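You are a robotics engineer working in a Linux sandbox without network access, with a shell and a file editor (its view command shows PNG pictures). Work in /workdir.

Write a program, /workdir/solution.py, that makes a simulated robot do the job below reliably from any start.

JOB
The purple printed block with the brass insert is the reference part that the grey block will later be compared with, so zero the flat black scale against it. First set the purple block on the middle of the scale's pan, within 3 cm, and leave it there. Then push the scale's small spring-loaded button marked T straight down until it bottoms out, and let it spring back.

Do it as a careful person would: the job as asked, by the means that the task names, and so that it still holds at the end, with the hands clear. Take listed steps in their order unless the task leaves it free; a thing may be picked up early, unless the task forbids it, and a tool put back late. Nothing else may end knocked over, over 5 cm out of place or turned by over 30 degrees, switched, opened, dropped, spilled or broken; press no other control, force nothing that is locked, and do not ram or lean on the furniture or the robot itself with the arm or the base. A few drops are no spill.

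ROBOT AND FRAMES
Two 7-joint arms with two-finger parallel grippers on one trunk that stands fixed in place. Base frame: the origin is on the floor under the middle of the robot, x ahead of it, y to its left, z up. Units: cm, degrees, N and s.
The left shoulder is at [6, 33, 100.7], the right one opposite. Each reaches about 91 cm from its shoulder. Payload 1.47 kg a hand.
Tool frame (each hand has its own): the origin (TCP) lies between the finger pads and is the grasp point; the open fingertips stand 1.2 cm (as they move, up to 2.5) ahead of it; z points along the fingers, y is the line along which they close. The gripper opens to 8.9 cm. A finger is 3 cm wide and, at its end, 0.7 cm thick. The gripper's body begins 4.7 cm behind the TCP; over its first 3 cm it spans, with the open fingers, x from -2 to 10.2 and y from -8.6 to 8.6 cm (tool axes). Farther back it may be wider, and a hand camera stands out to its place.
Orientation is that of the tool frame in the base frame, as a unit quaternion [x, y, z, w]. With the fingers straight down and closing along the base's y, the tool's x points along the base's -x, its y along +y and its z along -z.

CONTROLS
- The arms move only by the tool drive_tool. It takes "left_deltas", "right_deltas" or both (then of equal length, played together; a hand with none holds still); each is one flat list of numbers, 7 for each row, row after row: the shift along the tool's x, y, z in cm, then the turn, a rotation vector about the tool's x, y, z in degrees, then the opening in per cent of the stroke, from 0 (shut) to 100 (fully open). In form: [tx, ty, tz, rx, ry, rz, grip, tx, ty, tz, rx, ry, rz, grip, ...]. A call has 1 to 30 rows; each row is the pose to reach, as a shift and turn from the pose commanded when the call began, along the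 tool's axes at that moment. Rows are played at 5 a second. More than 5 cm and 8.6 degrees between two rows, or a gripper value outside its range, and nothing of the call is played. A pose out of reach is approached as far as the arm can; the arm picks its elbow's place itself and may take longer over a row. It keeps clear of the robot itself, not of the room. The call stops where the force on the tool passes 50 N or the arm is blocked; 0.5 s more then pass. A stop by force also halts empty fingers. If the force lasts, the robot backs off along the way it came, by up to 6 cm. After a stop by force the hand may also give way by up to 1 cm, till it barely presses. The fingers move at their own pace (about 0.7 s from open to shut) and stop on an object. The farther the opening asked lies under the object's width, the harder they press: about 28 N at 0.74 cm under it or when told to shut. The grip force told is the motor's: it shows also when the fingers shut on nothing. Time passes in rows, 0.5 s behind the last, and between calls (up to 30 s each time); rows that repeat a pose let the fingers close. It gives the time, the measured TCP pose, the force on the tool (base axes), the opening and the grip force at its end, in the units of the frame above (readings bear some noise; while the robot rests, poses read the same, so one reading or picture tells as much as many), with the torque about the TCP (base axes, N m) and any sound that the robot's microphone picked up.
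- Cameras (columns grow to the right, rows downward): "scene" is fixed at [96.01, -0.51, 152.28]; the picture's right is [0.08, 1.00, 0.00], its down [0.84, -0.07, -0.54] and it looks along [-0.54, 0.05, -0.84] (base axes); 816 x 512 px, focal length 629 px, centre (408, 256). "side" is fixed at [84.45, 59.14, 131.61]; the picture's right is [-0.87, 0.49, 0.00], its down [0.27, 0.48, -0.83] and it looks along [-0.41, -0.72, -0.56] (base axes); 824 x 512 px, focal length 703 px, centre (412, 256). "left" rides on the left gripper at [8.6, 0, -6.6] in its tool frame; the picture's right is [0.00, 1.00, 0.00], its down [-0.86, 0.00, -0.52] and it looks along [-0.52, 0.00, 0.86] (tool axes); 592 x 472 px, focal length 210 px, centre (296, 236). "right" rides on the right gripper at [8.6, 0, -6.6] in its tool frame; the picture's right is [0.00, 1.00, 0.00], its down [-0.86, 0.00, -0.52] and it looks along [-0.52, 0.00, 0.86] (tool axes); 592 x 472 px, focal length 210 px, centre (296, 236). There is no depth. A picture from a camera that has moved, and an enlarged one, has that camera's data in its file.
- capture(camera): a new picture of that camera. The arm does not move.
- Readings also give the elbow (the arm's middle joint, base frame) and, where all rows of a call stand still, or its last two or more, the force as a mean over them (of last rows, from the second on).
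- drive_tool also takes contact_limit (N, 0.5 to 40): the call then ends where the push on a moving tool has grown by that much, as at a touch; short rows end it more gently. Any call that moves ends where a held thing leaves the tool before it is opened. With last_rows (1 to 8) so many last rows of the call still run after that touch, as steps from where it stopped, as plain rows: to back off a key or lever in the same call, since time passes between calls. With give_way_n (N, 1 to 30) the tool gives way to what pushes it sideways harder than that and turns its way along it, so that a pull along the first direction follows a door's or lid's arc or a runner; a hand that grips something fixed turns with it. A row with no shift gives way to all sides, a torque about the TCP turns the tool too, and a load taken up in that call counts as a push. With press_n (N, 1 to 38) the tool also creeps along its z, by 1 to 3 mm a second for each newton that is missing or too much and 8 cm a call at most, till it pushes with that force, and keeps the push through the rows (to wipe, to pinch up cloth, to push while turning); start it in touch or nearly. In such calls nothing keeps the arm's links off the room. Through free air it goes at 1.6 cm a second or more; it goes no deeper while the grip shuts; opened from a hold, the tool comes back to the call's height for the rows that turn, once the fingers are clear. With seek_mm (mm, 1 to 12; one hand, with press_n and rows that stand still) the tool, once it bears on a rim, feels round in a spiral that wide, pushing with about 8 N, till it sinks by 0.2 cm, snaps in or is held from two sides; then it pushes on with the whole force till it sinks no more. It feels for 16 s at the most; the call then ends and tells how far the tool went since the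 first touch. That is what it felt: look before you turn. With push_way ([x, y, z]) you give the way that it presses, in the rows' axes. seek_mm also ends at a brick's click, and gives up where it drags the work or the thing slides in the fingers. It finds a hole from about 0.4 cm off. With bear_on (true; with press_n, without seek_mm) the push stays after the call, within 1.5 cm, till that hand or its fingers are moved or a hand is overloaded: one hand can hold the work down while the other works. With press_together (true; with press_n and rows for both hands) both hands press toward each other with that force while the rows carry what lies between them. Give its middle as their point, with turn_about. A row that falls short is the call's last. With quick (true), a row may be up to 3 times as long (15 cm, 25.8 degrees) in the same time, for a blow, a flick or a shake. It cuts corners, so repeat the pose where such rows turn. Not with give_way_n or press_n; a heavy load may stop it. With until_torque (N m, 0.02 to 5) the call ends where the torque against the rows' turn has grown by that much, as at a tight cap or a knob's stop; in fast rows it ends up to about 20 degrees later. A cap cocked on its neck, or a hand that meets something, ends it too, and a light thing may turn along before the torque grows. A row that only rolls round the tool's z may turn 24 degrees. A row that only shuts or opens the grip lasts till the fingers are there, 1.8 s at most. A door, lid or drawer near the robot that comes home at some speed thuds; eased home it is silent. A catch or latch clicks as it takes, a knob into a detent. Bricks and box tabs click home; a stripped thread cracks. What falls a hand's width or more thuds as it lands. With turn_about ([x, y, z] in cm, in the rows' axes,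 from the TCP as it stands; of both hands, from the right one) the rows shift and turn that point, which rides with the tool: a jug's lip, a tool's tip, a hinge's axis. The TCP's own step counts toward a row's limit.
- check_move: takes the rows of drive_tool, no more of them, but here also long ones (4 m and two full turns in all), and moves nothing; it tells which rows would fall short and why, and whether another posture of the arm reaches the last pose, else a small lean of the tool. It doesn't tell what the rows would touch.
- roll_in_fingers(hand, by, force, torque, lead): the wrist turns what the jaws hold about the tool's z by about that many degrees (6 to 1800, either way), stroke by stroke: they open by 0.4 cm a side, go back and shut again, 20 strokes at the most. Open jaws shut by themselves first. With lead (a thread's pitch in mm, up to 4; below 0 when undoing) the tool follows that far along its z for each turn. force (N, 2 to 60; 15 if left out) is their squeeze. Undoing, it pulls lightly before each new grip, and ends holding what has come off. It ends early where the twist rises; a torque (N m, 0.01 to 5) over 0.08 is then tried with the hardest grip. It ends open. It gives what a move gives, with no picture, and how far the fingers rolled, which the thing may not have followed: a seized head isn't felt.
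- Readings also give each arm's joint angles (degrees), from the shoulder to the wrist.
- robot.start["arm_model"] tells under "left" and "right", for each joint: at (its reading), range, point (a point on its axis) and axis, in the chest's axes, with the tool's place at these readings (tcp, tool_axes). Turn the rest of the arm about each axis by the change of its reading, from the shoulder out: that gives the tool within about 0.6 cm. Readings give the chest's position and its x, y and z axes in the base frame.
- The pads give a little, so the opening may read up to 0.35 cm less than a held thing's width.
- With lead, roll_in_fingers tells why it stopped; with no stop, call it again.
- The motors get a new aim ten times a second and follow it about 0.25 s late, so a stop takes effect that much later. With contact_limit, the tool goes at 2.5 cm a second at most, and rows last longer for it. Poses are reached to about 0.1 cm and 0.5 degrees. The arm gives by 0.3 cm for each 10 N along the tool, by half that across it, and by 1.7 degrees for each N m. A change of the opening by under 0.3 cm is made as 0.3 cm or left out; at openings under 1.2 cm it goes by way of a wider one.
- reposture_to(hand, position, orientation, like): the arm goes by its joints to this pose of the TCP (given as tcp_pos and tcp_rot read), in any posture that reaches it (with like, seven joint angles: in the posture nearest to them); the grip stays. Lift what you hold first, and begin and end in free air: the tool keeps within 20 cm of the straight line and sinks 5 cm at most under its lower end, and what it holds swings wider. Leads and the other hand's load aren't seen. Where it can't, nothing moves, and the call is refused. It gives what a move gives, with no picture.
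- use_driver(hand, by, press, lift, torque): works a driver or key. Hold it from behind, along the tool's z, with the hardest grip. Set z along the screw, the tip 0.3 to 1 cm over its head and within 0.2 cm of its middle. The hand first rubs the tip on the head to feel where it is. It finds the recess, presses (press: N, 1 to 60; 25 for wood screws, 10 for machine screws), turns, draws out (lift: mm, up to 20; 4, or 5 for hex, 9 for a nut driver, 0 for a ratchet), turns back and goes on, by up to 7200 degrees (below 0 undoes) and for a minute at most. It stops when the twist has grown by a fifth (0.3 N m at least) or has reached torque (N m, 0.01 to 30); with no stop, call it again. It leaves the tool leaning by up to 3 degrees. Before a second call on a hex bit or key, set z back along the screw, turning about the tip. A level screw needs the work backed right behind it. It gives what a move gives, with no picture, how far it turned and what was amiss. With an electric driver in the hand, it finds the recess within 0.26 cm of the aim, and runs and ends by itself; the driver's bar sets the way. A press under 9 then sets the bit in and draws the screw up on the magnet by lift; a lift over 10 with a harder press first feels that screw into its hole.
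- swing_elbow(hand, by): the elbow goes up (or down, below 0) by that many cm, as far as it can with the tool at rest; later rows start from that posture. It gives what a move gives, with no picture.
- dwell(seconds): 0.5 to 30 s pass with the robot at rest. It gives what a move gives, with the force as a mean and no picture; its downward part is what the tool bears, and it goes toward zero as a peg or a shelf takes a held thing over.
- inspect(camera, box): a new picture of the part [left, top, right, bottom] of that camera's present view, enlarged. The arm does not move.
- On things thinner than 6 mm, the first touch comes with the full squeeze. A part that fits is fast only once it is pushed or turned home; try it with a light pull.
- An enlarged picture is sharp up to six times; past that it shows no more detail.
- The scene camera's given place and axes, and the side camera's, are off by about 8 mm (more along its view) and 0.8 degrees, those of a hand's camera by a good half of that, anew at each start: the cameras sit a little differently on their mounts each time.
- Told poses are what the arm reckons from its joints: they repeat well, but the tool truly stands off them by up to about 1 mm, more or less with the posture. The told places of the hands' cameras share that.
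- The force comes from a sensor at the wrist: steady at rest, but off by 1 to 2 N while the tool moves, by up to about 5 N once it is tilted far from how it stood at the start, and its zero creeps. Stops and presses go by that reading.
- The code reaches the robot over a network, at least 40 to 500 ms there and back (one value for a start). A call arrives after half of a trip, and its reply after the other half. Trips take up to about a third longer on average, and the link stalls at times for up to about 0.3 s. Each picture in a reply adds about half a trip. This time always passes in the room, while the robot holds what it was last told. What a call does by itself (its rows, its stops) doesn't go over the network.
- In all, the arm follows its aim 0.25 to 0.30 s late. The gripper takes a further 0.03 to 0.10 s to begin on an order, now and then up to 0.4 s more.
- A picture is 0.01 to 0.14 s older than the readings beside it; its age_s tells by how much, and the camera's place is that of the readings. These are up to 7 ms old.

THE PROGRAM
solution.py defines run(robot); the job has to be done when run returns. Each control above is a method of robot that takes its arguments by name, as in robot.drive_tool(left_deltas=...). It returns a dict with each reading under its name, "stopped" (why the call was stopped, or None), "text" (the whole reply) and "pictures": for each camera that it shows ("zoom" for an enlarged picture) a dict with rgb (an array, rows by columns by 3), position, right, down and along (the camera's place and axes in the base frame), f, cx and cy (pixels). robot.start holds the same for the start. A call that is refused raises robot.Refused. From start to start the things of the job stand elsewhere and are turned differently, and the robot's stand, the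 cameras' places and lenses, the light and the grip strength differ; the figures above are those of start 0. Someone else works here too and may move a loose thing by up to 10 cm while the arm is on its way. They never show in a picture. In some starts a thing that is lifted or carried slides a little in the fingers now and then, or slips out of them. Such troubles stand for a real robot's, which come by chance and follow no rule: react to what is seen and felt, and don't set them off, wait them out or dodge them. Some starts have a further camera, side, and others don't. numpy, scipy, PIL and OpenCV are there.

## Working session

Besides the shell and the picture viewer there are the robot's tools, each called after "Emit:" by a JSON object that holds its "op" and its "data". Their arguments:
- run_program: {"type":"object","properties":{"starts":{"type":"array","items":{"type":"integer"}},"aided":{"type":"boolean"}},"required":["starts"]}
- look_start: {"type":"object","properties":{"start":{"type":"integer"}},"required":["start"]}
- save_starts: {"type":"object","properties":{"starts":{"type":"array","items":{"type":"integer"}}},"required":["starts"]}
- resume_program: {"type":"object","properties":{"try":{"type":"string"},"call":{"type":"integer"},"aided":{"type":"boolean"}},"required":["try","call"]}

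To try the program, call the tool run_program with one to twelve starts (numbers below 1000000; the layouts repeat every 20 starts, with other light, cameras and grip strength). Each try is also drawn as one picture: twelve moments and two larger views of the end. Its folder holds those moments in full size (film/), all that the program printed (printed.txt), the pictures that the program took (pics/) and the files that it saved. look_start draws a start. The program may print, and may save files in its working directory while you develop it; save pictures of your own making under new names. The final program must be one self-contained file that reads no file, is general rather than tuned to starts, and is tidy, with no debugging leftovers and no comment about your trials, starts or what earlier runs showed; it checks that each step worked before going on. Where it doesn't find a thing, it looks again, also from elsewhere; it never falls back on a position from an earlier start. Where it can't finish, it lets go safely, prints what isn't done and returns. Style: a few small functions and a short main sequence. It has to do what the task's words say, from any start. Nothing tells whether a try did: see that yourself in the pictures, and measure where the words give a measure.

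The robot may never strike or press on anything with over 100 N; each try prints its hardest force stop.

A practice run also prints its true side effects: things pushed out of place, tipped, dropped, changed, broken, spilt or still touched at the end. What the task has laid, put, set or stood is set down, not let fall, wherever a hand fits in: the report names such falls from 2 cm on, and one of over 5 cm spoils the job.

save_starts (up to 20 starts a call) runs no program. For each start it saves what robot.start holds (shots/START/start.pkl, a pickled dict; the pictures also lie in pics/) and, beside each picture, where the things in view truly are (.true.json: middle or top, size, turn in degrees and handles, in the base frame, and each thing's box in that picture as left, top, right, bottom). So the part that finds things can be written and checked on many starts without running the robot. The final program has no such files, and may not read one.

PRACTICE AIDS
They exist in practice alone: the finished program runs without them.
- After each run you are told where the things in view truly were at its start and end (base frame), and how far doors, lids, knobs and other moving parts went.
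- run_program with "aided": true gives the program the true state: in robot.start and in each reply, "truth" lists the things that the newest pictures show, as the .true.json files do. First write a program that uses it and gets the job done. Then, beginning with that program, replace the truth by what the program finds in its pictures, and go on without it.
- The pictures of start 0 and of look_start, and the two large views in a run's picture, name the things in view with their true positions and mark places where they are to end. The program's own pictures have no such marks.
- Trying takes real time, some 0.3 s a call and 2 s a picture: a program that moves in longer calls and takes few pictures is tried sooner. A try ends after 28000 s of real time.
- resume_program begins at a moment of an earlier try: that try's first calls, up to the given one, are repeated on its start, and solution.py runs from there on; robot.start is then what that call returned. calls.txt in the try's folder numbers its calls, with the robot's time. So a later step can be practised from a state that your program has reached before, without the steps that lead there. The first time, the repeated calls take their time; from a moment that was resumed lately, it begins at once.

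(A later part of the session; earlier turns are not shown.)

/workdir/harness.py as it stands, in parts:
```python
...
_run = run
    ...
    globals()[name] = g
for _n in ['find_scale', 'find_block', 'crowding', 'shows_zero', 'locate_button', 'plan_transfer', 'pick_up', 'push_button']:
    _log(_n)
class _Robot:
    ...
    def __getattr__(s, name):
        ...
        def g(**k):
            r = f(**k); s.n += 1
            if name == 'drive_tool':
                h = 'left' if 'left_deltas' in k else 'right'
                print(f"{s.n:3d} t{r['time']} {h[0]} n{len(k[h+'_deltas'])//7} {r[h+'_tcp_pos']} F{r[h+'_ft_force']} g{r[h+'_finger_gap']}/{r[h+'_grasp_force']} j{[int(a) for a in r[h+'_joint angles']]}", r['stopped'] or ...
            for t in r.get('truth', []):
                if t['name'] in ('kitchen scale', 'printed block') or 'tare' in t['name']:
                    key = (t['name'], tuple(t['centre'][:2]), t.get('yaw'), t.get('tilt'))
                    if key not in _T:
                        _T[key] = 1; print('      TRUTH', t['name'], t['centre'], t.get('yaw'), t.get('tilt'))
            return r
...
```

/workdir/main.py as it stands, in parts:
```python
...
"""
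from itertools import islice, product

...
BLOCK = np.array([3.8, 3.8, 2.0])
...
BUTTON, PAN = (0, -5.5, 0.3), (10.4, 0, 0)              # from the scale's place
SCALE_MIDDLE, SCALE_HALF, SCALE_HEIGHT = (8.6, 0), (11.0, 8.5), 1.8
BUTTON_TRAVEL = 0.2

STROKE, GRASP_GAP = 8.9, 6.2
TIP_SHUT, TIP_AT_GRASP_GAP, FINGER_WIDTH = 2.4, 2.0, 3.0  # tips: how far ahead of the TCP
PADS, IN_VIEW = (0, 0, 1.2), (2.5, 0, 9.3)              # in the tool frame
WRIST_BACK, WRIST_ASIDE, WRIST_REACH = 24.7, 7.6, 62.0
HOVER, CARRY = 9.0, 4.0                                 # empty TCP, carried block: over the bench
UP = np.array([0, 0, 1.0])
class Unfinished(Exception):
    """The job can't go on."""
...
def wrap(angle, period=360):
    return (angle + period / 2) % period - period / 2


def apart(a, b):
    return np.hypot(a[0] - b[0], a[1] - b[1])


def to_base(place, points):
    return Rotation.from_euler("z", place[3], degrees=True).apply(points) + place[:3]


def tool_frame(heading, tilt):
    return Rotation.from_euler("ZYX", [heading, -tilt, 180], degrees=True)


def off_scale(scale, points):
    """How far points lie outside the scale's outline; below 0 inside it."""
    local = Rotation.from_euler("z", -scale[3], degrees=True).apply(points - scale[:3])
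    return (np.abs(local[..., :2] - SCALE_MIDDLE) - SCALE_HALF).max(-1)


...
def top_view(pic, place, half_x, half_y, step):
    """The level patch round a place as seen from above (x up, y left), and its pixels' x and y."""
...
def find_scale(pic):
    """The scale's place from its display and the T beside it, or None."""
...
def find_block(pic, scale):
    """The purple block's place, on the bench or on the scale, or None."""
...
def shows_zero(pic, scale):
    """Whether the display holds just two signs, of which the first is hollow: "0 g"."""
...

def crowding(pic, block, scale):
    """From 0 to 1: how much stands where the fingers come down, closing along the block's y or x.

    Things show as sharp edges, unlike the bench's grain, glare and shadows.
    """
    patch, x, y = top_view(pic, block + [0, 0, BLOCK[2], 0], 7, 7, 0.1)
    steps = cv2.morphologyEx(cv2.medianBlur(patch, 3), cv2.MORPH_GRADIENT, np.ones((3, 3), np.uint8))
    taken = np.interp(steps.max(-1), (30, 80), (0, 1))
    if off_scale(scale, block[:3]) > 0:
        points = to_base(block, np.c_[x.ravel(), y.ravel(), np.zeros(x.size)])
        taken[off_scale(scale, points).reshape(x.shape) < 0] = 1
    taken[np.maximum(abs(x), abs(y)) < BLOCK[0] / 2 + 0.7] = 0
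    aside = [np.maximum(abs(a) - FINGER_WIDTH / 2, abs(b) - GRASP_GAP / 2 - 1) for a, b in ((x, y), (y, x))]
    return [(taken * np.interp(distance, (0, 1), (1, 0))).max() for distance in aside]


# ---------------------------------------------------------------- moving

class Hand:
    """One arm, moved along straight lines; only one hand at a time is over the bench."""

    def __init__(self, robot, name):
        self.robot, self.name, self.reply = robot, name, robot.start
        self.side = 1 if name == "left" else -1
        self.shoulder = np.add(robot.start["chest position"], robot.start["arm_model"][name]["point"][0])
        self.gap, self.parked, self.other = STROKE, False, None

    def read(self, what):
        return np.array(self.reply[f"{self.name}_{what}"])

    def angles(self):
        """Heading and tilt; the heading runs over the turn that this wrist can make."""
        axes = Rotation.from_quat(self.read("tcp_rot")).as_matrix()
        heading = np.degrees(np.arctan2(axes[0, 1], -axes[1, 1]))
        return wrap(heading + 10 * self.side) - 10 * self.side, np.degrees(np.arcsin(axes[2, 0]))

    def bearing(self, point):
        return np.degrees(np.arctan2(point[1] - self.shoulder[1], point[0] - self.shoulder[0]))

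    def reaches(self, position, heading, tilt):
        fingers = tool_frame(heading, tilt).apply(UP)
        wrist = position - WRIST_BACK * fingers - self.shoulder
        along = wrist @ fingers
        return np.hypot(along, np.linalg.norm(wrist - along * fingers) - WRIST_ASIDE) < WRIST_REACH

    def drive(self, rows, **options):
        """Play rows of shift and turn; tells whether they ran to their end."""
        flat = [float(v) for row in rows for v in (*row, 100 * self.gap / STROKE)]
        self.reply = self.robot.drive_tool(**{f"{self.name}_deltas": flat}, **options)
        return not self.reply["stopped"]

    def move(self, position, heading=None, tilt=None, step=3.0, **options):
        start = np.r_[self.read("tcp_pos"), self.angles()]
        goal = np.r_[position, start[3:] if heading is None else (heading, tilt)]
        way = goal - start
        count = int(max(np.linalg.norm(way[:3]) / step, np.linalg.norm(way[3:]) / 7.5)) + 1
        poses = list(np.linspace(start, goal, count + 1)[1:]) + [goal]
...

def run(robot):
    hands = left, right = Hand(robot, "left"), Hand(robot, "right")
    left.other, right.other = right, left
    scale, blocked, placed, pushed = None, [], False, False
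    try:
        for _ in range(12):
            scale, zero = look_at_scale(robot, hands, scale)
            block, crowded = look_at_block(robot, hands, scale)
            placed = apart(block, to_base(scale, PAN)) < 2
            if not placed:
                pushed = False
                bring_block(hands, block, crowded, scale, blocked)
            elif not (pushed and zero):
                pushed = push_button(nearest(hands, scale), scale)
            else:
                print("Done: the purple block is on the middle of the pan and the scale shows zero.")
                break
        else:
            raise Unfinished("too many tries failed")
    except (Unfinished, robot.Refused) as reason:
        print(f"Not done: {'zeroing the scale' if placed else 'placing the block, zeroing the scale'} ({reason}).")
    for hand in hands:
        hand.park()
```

View /workdir/tmp/m1.png

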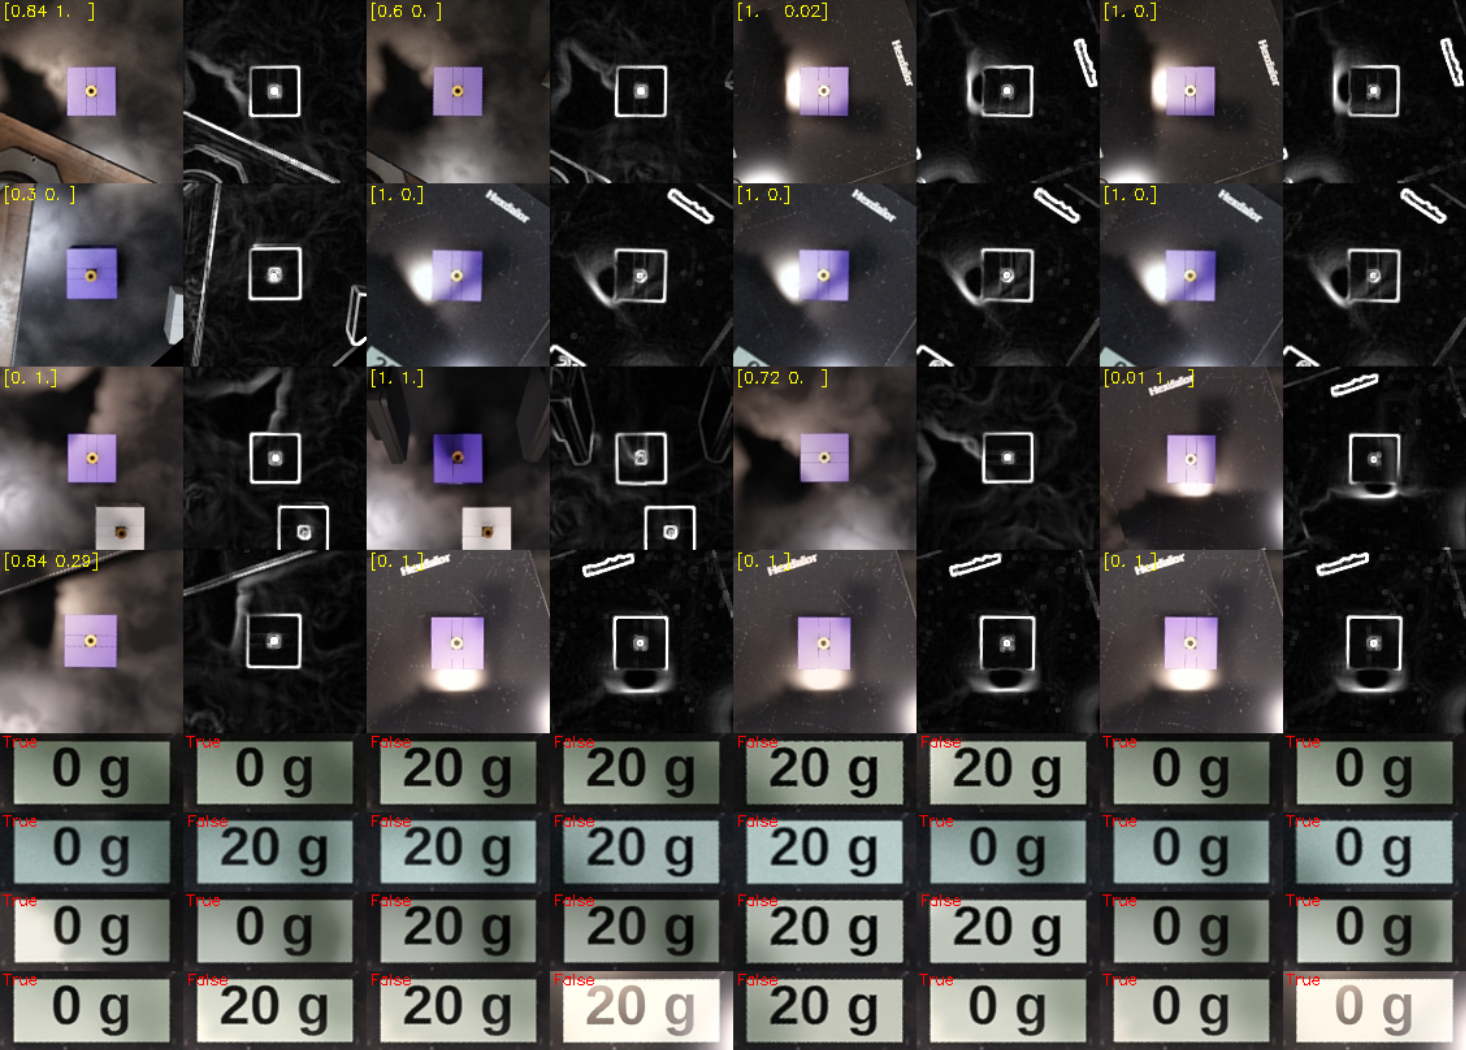

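```bash
cd /workdir; python3 - <<'E'
s=open('main.py').read()
head=s[:s.index("# ---------------------------------------------------------------- moving")]
head=head.replace("from itertools import islice, product","from itertools import chain, product")
a=head.index("def crowding")
head=head[:a]+'''def crowding(pic, block, scale):
    """From 0 to 1: how much stands where the fingers come down, closing along the block's y or x.

    On the bench that is the scale and whatever has sharp edges; on the scale, only its button.
    """
    patch, x, y = top_view(pic, block + [0, 0, BLOCK[2], 0], 7, 7, 0.1)
    points = to_base(block, np.c_[x.ravel(), y.ravel(), np.zeros(x.size)]).reshape(*x.shape, 3)
    steps = cv2.morphologyEx(cv2.medianBlur(patch, 3), cv2.MORPH_GRADIENT, np.ones((3, 3), np.uint8))
    taken = np.interp(steps.max(-1), (50, 110), (0, 1))
    taken[off_scale(scale, points) < 0] = off_scale(scale, block[:3]) > 0
    taken[np.linalg.norm((points - to_base(scale, BUTTON))[..., :2], axis=-1) < 1] = 1
    taken[np.maximum(abs(x), abs(y)) < BLOCK[0] / 2 + 0.7] = 0
    aside = [np.maximum(abs(a) - FINGER_WIDTH / 2, abs(b) - GRASP_GAP / 2 - 1) for a, b in ((x, y), (y, x))]
    return [(taken * np.interp(distance, (0, 1), (1, 0))).max() for distance in aside]


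'''
head=head.replace('''    local = Rotation.from_euler("z", -scale[3], degrees=True).apply(points - scale[:3])
''','''    local = (points - scale[:3]) @ Rotation.from_euler("z", scale[3], degrees=True).as_matrix()
''')
tail='''# ---------------------------------------------------------------- moving

class Hand:
    """One arm, moved along straight lines; only one hand at a time is over the bench."""

    def __init__(self, robot, name):
        self.robot, self.name, self.reply = robot, name, robot.start
        self.side = 1 if name == "left" else -1
        self.shoulder = np.add(robot.start["chest position"], robot.start["arm_model"][name]["point"][0])
        self.gap, self.other = STROKE, None
        self.parked = self.unfolded = False
        self.camera_error = None

    def read(self, what):
        return np.array(self.reply[f"{self.name}_{what}"])

    def rotation(self):
        return Rotation.from_quat(self.read("tcp_rot"))

    def angles(self):
        """Heading and tilt; the heading runs over the turn that this wrist can make."""
        axes = self.rotation().as_matrix()
        heading = np.degrees(np.arctan2(axes[0, 1], -axes[1, 1]))
        return wrap(heading + 10 * self.side) - 10 * self.side, np.degrees(np.arcsin(axes[2, 0]))

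    def bearing(self, point):
        return np.degrees(np.arctan2(point[1] - self.shoulder[1], point[0] - self.shoulder[0]))

    def spare_reach(self, position, heading, tilt):
        """How much farther from the shoulder a pose could lie; below 0 it is out of reach."""
        fingers = tool_frame(heading, tilt).apply(UP)
        wrist = position - WRIST_BACK * fingers - self.shoulder
        along = wrist @ fingers
        return WRIST_REACH - np.hypot(along, np.linalg.norm(wrist - along * fingers) - WRIST_ASIDE)

    def drive(self, rows, **options):
        """Play rows of shift and turn; tells whether they ran to their end."""
        flat = [float(v) for row in rows for v in (*row, 100 * self.gap / STROKE)]
        self.reply = self.robot.drive_tool(**{f"{self.name}_deltas": flat}, **options)
        return not self.reply["stopped"]

    def move(self, position, heading=None, tilt=None, step=3.0, **options):
        start = np.r_[self.read("tcp_pos"), self.angles()]
        goal = np.r_[position, start[3:] if heading is None else (heading, tilt)]
        way = goal - start
        count = int(max(np.linalg.norm(way[:3]) / step, np.linalg.norm(way[3:]) / 7.5)) + 1
        poses = list(np.linspace(start, goal, count + 1)[1:]) + [goal]
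        for first in range(0, len(poses), 30):
            here, back = self.read("tcp_pos"), self.rotation().inv()
            rows = [(*back.apply(p[:3] - here), *(back * tool_frame(*p[3:])).as_rotvec(degrees=True))
                    for p in poses[first:first + 30]]
            if not self.drive(rows, **options):
                return False
        return True

    def move_to_height(self, z, **options):
        return self.move([*self.read("tcp_pos")[:2], z], **options)

    def grip(self, gap):
        self.gap = gap
        self.drive([np.zeros(6)] * 3)

    def park(self):
        if not self.parked:
            self.move_to_height(max(self.read("tcp_pos")[2], self.shoulder[2] - 5))
            self.parked = self.move(self.shoulder + [42, 21 * self.side, 2], self.angles()[0], 0)
            self.unfolded = False

    def unfold(self):
        """Come out in front with the elbow up and all joints far from their limits."""
        try:
            self.reply = self.robot.reposture_to(
                hand=self.name, position=(self.shoulder + [48, -15 * self.side, 0]).tolist(),
                orientation=tool_frame(-17 * self.side, 0).as_quat().tolist(), like=[25, 5, -8, 108, 0, 67, 0])
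        except self.robot.Refused:
            pass  # straight moves from the present posture will have to do
        self.parked, self.unfolded = False, True

    def travel(self, position, heading, tilt):
        """Go through free air to a pose, or as far toward it as the arm reaches."""
        self.other.park()
        if not self.unfolded:
            self.unfold()
        short = min(self.spare_reach(position, heading, tilt), 0)
        position = to_base(np.r_[position, self.bearing(position)], (short, 0, 0))
        if not self.move(position, heading, tilt):
            raise Unfinished(f"the {self.name} arm was stopped: {self.reply['stopped']}")

    def is_over(self, position):
        return apart(self.read("tcp_pos"), position) < 0.5

    def picture(self, close_up=False):
        """The hand camera's view, or its middle at twice the size, with its place corrected."""
        if close_up:
            height, width = self.robot.start["pictures"][self.name]["rgb"].shape[:2]
            box = [width // 4, height // 6, 3 * width // 4, 2 * height // 3]
            pic = self.robot.inspect(camera=self.name, box=box)["pictures"]["zoom"]
        else:
            pic = self.robot.capture(camera=self.name)["pictures"][self.name]
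        if self.camera_error is None:
            return pic
        return {**pic, "position": pic["position"] - self.rotation().apply(self.camera_error)}


def over(point, tool_point, heading, tilt):
    """The pose that brings a point of the tool frame onto a point of the room."""
    return point - tool_frame(heading, tilt).apply(tool_point), heading, tilt


# ---------------------------------------------------------------- looking

def sightings(hand, find):
    """Where the cameras see a thing: as they stand, then with each hand high over the bench."""
    def pictures():
        yield hand.picture()
        for camera in hand.robot.start["pictures"]:
            if camera != hand.name:
                yield hand.robot.capture(camera=camera)["pictures"][camera]
        for looker, inward in product((hand, hand.other), (40, 15)):
            looker.travel(looker.shoulder + [48, -inward * looker.side, 0], -20 * looker.side, 20)
            yield looker.picture()

    return (place for place in map(find, pictures()) if place is not None)


def scale_views(eye, scale):
    """Look at the display from one side after another; gives the views that show it clearly."""
    for turn, tilt in ((0, 0), (-60, 0), (-45, 30), (0, 30), (45, 30), (60, 0)):
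        panel = to_base(scale, np.multiply(BUTTON, 0.4))
        eye.travel(*over(panel, IN_VIEW, eye.bearing(panel) + turn, tilt))
        pic = eye.picture(close_up=True)
        seen = find_scale(pic)
        if seen is not None:
            scale = seen
            yield scale, pic


def camera_error(eye, scale):
    """How far the hand's camera is off its told place, in the tool frame; None if views disagree.

    The error turns with the hand while the scale stays, so a fit over views tells them apart.
    """
    views = [(seen[:3], eye.rotation().as_matrix()) for seen, _ in scale_views(eye, scale)]
    if len(views) < 2:
        return None
    small_error = np.c_[np.zeros((3, 3)), 0.15 * np.eye(3)]
    model = np.vstack([np.c_[np.eye(3), axes] for _, axes in views] + [small_error])
    seen = np.concatenate([place for place, _ in views] + [np.zeros(3)])
    fit = np.linalg.lstsq(model, seen, rcond=None)[0]
    return fit[3:] if np.abs(model @ fit - seen).max() < 0.5 else None


def look_at_scale(eye, last_seen):
    """The scale's place from close by, and whether it shows zero."""
    for guess in chain([last_seen], sightings(eye, find_scale)):
        if eye.camera_error is None:
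            eye.camera_error = camera_error(eye, guess)
        if eye.camera_error is not None:
            for scale, pic in scale_views(eye, guess):
                return scale, shows_zero(pic, scale)
    raise Unfinished("the scale was not found")


def look_at_block(eye, scale):
    """The block's place from close above it, and how crowded it is round it."""
    for guess in sightings(eye, lambda pic: find_block(pic, scale)):
        for shift in ((0, 0, 0), (0, 6, 0), (0, -6, 0), (4, 0, 0)):
            eye.travel(*over(guess[:3] + BLOCK[2] * UP, np.add(IN_VIEW, shift), eye.bearing(guess), 20))
            pic = eye.picture()
            block = find_block(pic, scale)
            if block is not None:
                if apart(block, guess) < 3:
                    return block, crowding(pic, block, scale)
                guess = block
    raise Unfinished("the purple block was not found")


# ---------------------------------------------------------------- the job's steps

def plan_transfer(hands, block, crowded, scale, blocked):
    """The hand, its pose at the block and its pose over the pan, as upright and free as can be.

    A hand that reaches the block but not the pan's middle leaves it on its own side of the
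    pan, for the other hand to take on.
    """
    pan, plans = to_base(scale, PAN), []
    for hand, quarter, tilt, short in product(hands, range(4), (0, 10, 20, 30), (0, 5.5)):
        twist = wrap(block[3] + 90 * quarter - hand.bearing(block))
        goal = to_base(np.r_[pan, hand.bearing(pan)], (-short, 0, 0))
        take = over(block[:3] + BLOCK[2] / 2 * UP, PADS, hand.bearing(block) + twist, tilt)
        leave = over(goal + BLOCK[2] / 2 * UP, PADS, hand.bearing(goal), tilt)
        if abs(twist) < 100 and apart(goal, block) > 1 and min(hand.spare_reach(*take), hand.spare_reach(*leave)) > 0:
            cost = (tilt + abs(twist) / 10 + 15 * hand.parked + 15 * short + 200 * crowded[quarter % 2]
                    + 300 * sum(abs(wrap(take[1] - heading, 180)) < 30 for heading in blocked))
            plans.append((cost, hand, take, leave))
    if not plans:
        raise Unfinished("the purple block or the pan is out of reach")
    return min(plans, key=lambda plan: plan[0])[1:]


def holds_block(hand):
    return abs(hand.read("finger_gap") - BLOCK[0]) < 0.6 and hand.read("grasp_force") > 5


def pick_up(hand, block, scale, take, blocked):
    """Grip the block by its sides, just over what it stands on; tells whether it is held."""
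    position, heading, tilt = take
    hand.gap = GRASP_GAP
    hand.travel([*position[:2], block[2] + HOVER], heading, tilt)
    seen = find_block(hand.picture(), scale)
    if seen is not None and (apart(seen, block) > 2 or abs(wrap(seen[3] - block[3], 90)) > 20):
        return False
    lean = np.radians(tilt)
    touch = block[2] + TIP_AT_GRASP_GAP * np.cos(lean) + FINGER_WIDTH / 2 * np.sin(lean)
    hand.move([*position[:2], touch + 3.8], heading, tilt)
    if hand.is_over(position):
        hand.move_to_height(touch - 1.2, step=0.25, contact_limit=3)
    height = hand.read("tcp_pos")[2]
    if height > touch + 1 + SCALE_HEIGHT * (0 < off_scale(scale, block[:3]) < 1.8):
        blocked.append(heading)
        return False
    hand.move_to_height(height + 0.7)
    hand.grip(0)
    return holds_block(hand)


def bring_block(hands, block, crowded, scale, blocked):
    """Carry the block low to the pan and lower it till it bears; ends with the hand open and raised."""
    hand, take, (position, heading, tilt) = plan_transfer(hands, block, crowded, scale, blocked)
    if pick_up(hand, block, scale, take, blocked):
        on_bench = hand.read("tcp_pos")[2] - (block[2] - (scale[2] - SCALE_HEIGHT))
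        try:
            if hand.move_to_height(on_bench + CARRY, step=1.0) and holds_block(hand):
                hand.move([*position[:2], on_bench + CARRY], heading, tilt, step=2.0)
        finally:
            if holds_block(hand):
                hand.move_to_height(on_bench - 0.5, step=0.2, contact_limit=3)
    if hand.gap == 0 and hand.read("finger_gap") > 1:
        hand.grip(GRASP_GAP)
    hand.move_to_height(scale[2] + HOVER)
    hand.grip(STROKE)


def push_button(hand, scale):
    """Push T straight down with the shut fingertips; tells whether it was felt to bottom out."""
    button = to_base(scale, BUTTON)
    bottom, heading = button[2] - BUTTON_TRAVEL + TIP_SHUT, hand.bearing(button)
    hand.gap = 0
    hand.travel([*button[:2], bottom + 6], heading, 0)
    hand.grip(0)
    hand.move([*button[:2], bottom + 1.8], heading, 0, step=1.5)
    if not hand.is_over(button):
        raise Unfinished("the T button is out of reach")
    free = hand.read("ft_force")[2]
    touched = not hand.move([*button[:2], bottom - 1], heading, 0, step=0.15, contact_limit=3)
    pushed = False
    if touched and abs(hand.read("tcp_pos")[2] - bottom) < 1:
        hand.drive([np.zeros(6)] * 8, press_n=PUSH)
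        pushed = hand.read("ft_force")[2] - free > 0.7 * PUSH
    hand.move_to_height(scale[2] + HOVER, step=1.5)
    hand.grip(STROKE)
    return pushed


def run(robot):
    hands = left, right = Hand(robot, "left"), Hand(robot, "right")
    left.other, right.other = right, left
    blocked, placed, pushed = [], False, False
    try:
        scale = next(sightings(left, find_scale), None)
        if scale is None:
            raise Unfinished("the scale was not found")
        eye = min(hands, key=lambda hand: apart(hand.shoulder, scale))
        for _ in range(12):
            scale, zero = look_at_scale(eye, scale)
            block, crowded = look_at_block(eye, scale)
            placed = apart(block, to_base(scale, PAN)) < 2
            if not placed:
                pushed = False
                bring_block(hands, block, crowded, scale, blocked)
            elif not (pushed and zero):
                pushed = push_button(eye, look_at_scale(eye, scale)[0])
            else:
                print("Done: the purple block is on the middle of the pan and the scale shows zero.")
                break
        else:
            raise Unfinished("too many tries failed")
    except (Unfinished, robot.Refused) as reason:
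        print(f"Not done: {'zeroing the scale' if placed else 'placing the block, zeroing the scale'} ({reason}).")
    for hand in hands:
        hand.park()
'''
head=head.replace("BUTTON_TRAVEL = 0.2","BUTTON_TRAVEL, PUSH = 0.2, 8.0")
open('main.py','w').write(head+tail)
h=open('harness.py').read()
h=h.replace("'locate_button'","'camera_error'").replace("""            if name == 'drive_tool':
                h = 'left' if 'left_deltas' in k else 'right'
""","""            if name == 'reposture_to': print(s.n, 'reposture', r['time'], r[k['hand']+'_tcp_pos'], r[k['hand']+'_joint angles'], r['stopped'])
            if name == 'drive_tool':
                h = 'left' if 'left_deltas' in k else 'right'
""").replace("r['stopped'] or ''","(r['stopped'] or '')[:70]").replace("""def run(robot):
    _run(_Robot(robot))""","""def run(robot):
    import sys, io
    buf = io.StringIO(); out = sys.stdout; sys.stdout = buf
    try: _run(_Robot(robot))
    finally:
        sys.stdout = out; open('log.txt', 'w').write(buf.getvalue())
        print('\\n'.join(l for l in buf.getvalue().splitlines() if any(w in l for w in ('one:', 'left the tool', 'DROP', 'push_button', 'pick_up')))[-900:])""")
open('harness.py','w').write(h)
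E
cat > inject.py <<'E'

# ======== development only: let go of the block over the scale's edge, to practise the recovery
_rng = np.random.default_rng()
_S = {'drops': 0}
_move, _bring = Hand.move, bring_block
def bring_block(hands, block, crowded, scale, blocked):
    _S['scale'] = scale
    return _bring(hands, block, crowded, scale, blocked)
def _inject(self, position, heading=None, tilt=None, step=3.0, **o):
    if step == 2.0 and _S['drops'] < 4:
        _S['drops'] += 1
        off = _rng.uniform(-0.8, 1.6)
        p = to_base(_S['scale'], (_rng.uniform(5, 10), -8.5 - off, 0))
        head = heading + _rng.uniform(-45, 30)
        q = over(p, PADS, head, tilt)[0]
        _move(self, [q[0], q[1], position[2]], head, tilt, step)
        self.grip(GRASP_GAP)
        r = self.robot.capture(camera='scene')
        print('DROP %.1f' % off, [(t['centre'], t['yaw'], t['tilt']) for t in r.get('truth', []) if t['name'] == 'printed block' and apart(t['centre'], p) < 9])
        return False
    return _move(self, position, heading, tilt, step, **o)
Hand.move = _inject
E
cat main.py harness.py > solution.py
```

```text
(no output)
```

Emit:
{"op": "run_program", "data": {"starts": [1,15,9], "aided": true}}

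```text
start 1: the program ran to its end; ended at 102 s after 55 calls; force stops 0; side effects: none; picture: runs/005_start1/film.png
truly, at the start (base frame, cm): printed block middle [61.5, -22.4, 76.0], turned -82.0 degrees; kitchen scale pan top [74.8, 10.0, 76.8], turned -90.0 degrees; kitchen scale tare button middle [64.4, 4.5, 76.9], slid to -0.0 (shut 0.0, open 0.2); large brass insert middle [61.5, -22.4, 77.2], slid to 0.0 (shut 0.0, open 0.6); large brass insert middle [70.0, -25.0, 77.2], slid to 0.0 (shut 0.0, open 0.6); printed block middle [70.0, -25.0, 76.0], turned -90.0 degrees; kitchen scale middle [73.0, 10.0, 75.9], turned -90.0 degrees; glue stick middle [84.5, -39.0, 79.8], turned -90.0 degrees; filament end middle [84.9, -29.5, 75.2], turned -82.0 degrees; pliers middle [83.7, -12.2, 75.8], turned -86.0 degrees; sponge middle [87.0, 27.0, 76.6]
truly, at the end (base frame, cm): printed block middle [75.1, 10.0, 77.8], turned -19.0 degrees; kitchen scale pan top [74.8, 10.0, 76.8], turned -90.0 degrees; kitchen scale tare button middle [64.4, 4.5, 76.9], slid to -0.0 (shut 0.0, open 0.2); screw gauge middle [65.9, -79.8, 75.1], turned -40.0 degrees; steel drive gear middle [78.5, -69.4, 75.4], turned -60.0 degrees; large brass insert middle [70.0, -25.0, 77.2], slid to 0.0 (shut 0.0, open 0.6); 50 mm screw middle [73.5, -78.1, 75.2], turned -176.0 degrees; 48 mm screw middle [72.8, -79.2, 75.2], turned 168.0 degrees
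truly, parts that move: kitchen scale tare button slides from 0 (shut) to 2 (open) mm: -0 at the start, -0 to 2 on the way, -0 at the end; large brass insert slides from 0 (shut) to 6 (open) mm: 0 at the start, 0 to 0 on the way, 0 at the end; press handle slides from 0 (shut) to 58 (open) mm: -0 at the start, -0 to -0 on the way, -0 at the end; insert press switch turns from -12 (shut) to 12 (open) degrees: -12 at the start, -12 to -12 on the way, -12 at the end
    pick_up -> True
    push_button -> True
Done: the purple block is on the middle of the pan and the scale shows zero.

start 15: the program ran to its end; ended at 97 s after 57 calls; force stops 0; side effects: none; picture: runs/005_start15/film.png
truly, at the start (base frame, cm): printed block middle [59.9, 1.1, 76.0], turned 71.0 degrees; kitchen scale pan top [64.8, 15.0, 76.8], turned -90.0 degrees; kitchen scale tare button middle [54.4, 9.5, 76.9], slid to -0.0 (shut 0.0, open 0.2); large brass insert middle [60.0, -20.0, 77.2], slid to 0.0 (shut 0.0, open 0.6); printed block middle [60.0, -20.0, 76.0], turned -90.0 degrees; large brass insert middle [59.9, 1.1, 77.2], slid to 0.0 (shut 0.0, open 0.6); filament end middle [74.9, -24.5, 75.2], turned -82.0 degrees; glue stick middle [74.5, -34.0, 79.8], turned -90.0 degrees; pliers middle [73.7, -7.2, 75.8], turned -86.0 degrees; kitchen scale middle [63.0, 15.0, 75.9], turned -90.0 degrees; press handle middle [87.1, -7.0, 95.4], slid to -0.0 (shut 0.0, open 5.8); failed print middle [89.0, -21.2, 75.6], turned -115.0 degrees; sponge middle [77.0, 32.0, 76.6]; steel parts dish middle [85.0, -37.5, 76.6], turned -90.0 degrees; iron's lead middle [91.9, -2.7, 97.2]; insert press switch middle [92.2, -11.1, 79.2], turned to -12.0 degrees (shut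 -12.0, open 12.0)
truly, at the end (base frame, cm): printed block middle [64.7, 14.9, 77.8], turned 163.0 degrees; kitchen scale pan top [64.8, 15.0, 76.8], turned -90.0 degrees; kitchen scale tare button middle [54.4, 9.5, 76.9], slid to -0.0 (shut 0.0, open 0.2); 34 mm screw middle [59.2, -68.5, 75.2], turned 51.0 degrees; 34 mm screw middle [57.0, -71.3, 75.2], turned -4.0 degrees; 35 mm screw middle [55.2, -72.4, 75.2], turned -19.0 degrees; brass standoff middle [50.5, -75.3, 75.2], turned -158.0 degrees; steel drive gear middle [68.5, -64.4, 75.4], turned -60.0 degrees; screw gauge middle [56.0, -74.8, 75.1], turned -40.0 degrees; small round motor middle [71.8, -62.4, 76.0], turned -88.0 degrees; 50 mm screw middle [63.5, -73.1, 75.2], turned -176.0 degrees; 48 mm screw middle [62.8, -74.2, 75.2], turned 168.0 degrees; purple spacer middle [70.8, -66.8, 75.3], turned -48.0 degrees; sanding block middle [77.0, 47.0, 76.5], turned -86.0 degrees; white gear middle [72.9, -70.9, 75.7], turned -108.0 degrees; label maker power button middle [80.2, -50.2, 79.0], slid to -0.0 (shut 0.0, open 0.2)
truly, parts that move: kitchen scale tare button slides from 0 (shut) to 2 (open) mm: -0 at the start, -0 to 2 on the way, -0 at the end; large brass insert slides from 0 (shut) to 6 (open) mm: 0 at the start, 0 to 0 on the way, 0 at the end; press handle slides from 0 (shut) to 58 (open) mm: -0 at the start, -0 to -0 on the way, -0 at the end; insert press switch turns from -12 (shut) to 12 (open) degrees: -12 at the start, -12 to -12 on the way, -12 at the end; label maker power button slides from 0 (shut) to 2 (open) mm: -0 at the start, -0 to -0 on the way, -0 at the end
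    pick_up -> True
    push_button -> True
Done: the purple block is on the middle of the pan and the scale shows zero.

start 9: the program ran to its end; ended at 92 s after 68 calls; force stops 0; side effects: none; picture: runs/005_start9/film.png
truly, at the start (base frame, cm): printed block middle [58.6, -9.8, 76.0], turned 0.0 degrees; kitchen scale pan top [69.8, 5.0, 76.8], turned -90.0 degrees; kitchen scale tare button middle [59.4, -0.5, 76.9], slid to -0.0 (shut 0.0, open 0.2); large brass insert middle [58.6, -9.8, 77.2], slid to 0.0 (shut 0.0, open 0.6); sponge middle [82.0, 22.0, 76.6]; large brass insert middle [65.0, -30.0, 77.2], slid to 0.0 (shut 0.0, open 0.6); kitchen scale middle [68.0, 5.0, 75.9], turned -90.0 degrees; printed block middle [65.0, -30.0, 76.0], turned -90.0 degrees; sanding block middle [82.0, 37.0, 76.5], turned -86.0 degrees; pliers middle [78.7, -17.2, 75.8], turned -86.0 degrees; lab beaker middle [97.0, 29.0, 79.7], turned -90.0 degrees; brass brush middle [84.7, 52.0, 75.6], turned -5.0 degrees; printed cup middle [99.0, 19.0, 78.5], turned -90.0 degrees; short hex key middle [96.3, 41.8, 75.1], turned -102.0 degrees; glue stick middle [79.5, -44.0, 79.8], turned -90.0 degrees; press handle middle [92.1, -17.0, 95.4], slid to -0.0 (shut 0.0, open 5.8)
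truly, at the end (base frame, cm): printed block middle [69.6, 5.1, 77.8], turned 67.0 degrees; kitchen scale pan top [69.8, 5.0, 76.8], turned -90.0 degrees; kitchen scale tare button middle [59.4, -0.5, 76.9], slid to -0.0 (shut 0.0, open 0.2); large brass insert middle [65.0, -30.0, 77.2], slid to 0.0 (shut 0.0, open 0.6); printed block middle [65.0, -30.0, 76.0], turned -90.0 degrees; glue stick middle [79.5, -44.0, 79.8], turned -90.0 degrees; 34 mm screw middle [62.0, -81.3, 75.2], turned -4.0 degrees; brass standoff middle [55.5, -85.3, 75.2], turned -158.0 degrees; small round motor middle [76.8, -72.4, 76.0], turned -88.0 degrees; screw gauge middle [60.9, -84.8, 75.1], turned -40.0 degrees
truly, parts that move: kitchen scale tare button slides from 0 (shut) to 2 (open) mm: -0 at the start, -0 to 2 on the way, -0 at the end; large brass insert slides from 0 (shut) to 6 (open) mm: 0 at the start, 0 to 0 on the way, 0 at the end; press handle slides from 0 (shut) to 58 (open) mm: -0 at the start, -0 to -0 on the way, -0 at the end; label maker power button slides from 0 (shut) to 2 (open) mm: -0 at the start, -0 to -0 on the way, -0 at the end; insert press switch turns from -12 (shut) to 12 (open) degrees: -12 at the start, -12 to -12 on the way, -12 at the end
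    pick_up -> False
    pick_up -> True
    push_button -> True
Done: the purple block is on the middle of the pan and the scale shows zero.
```

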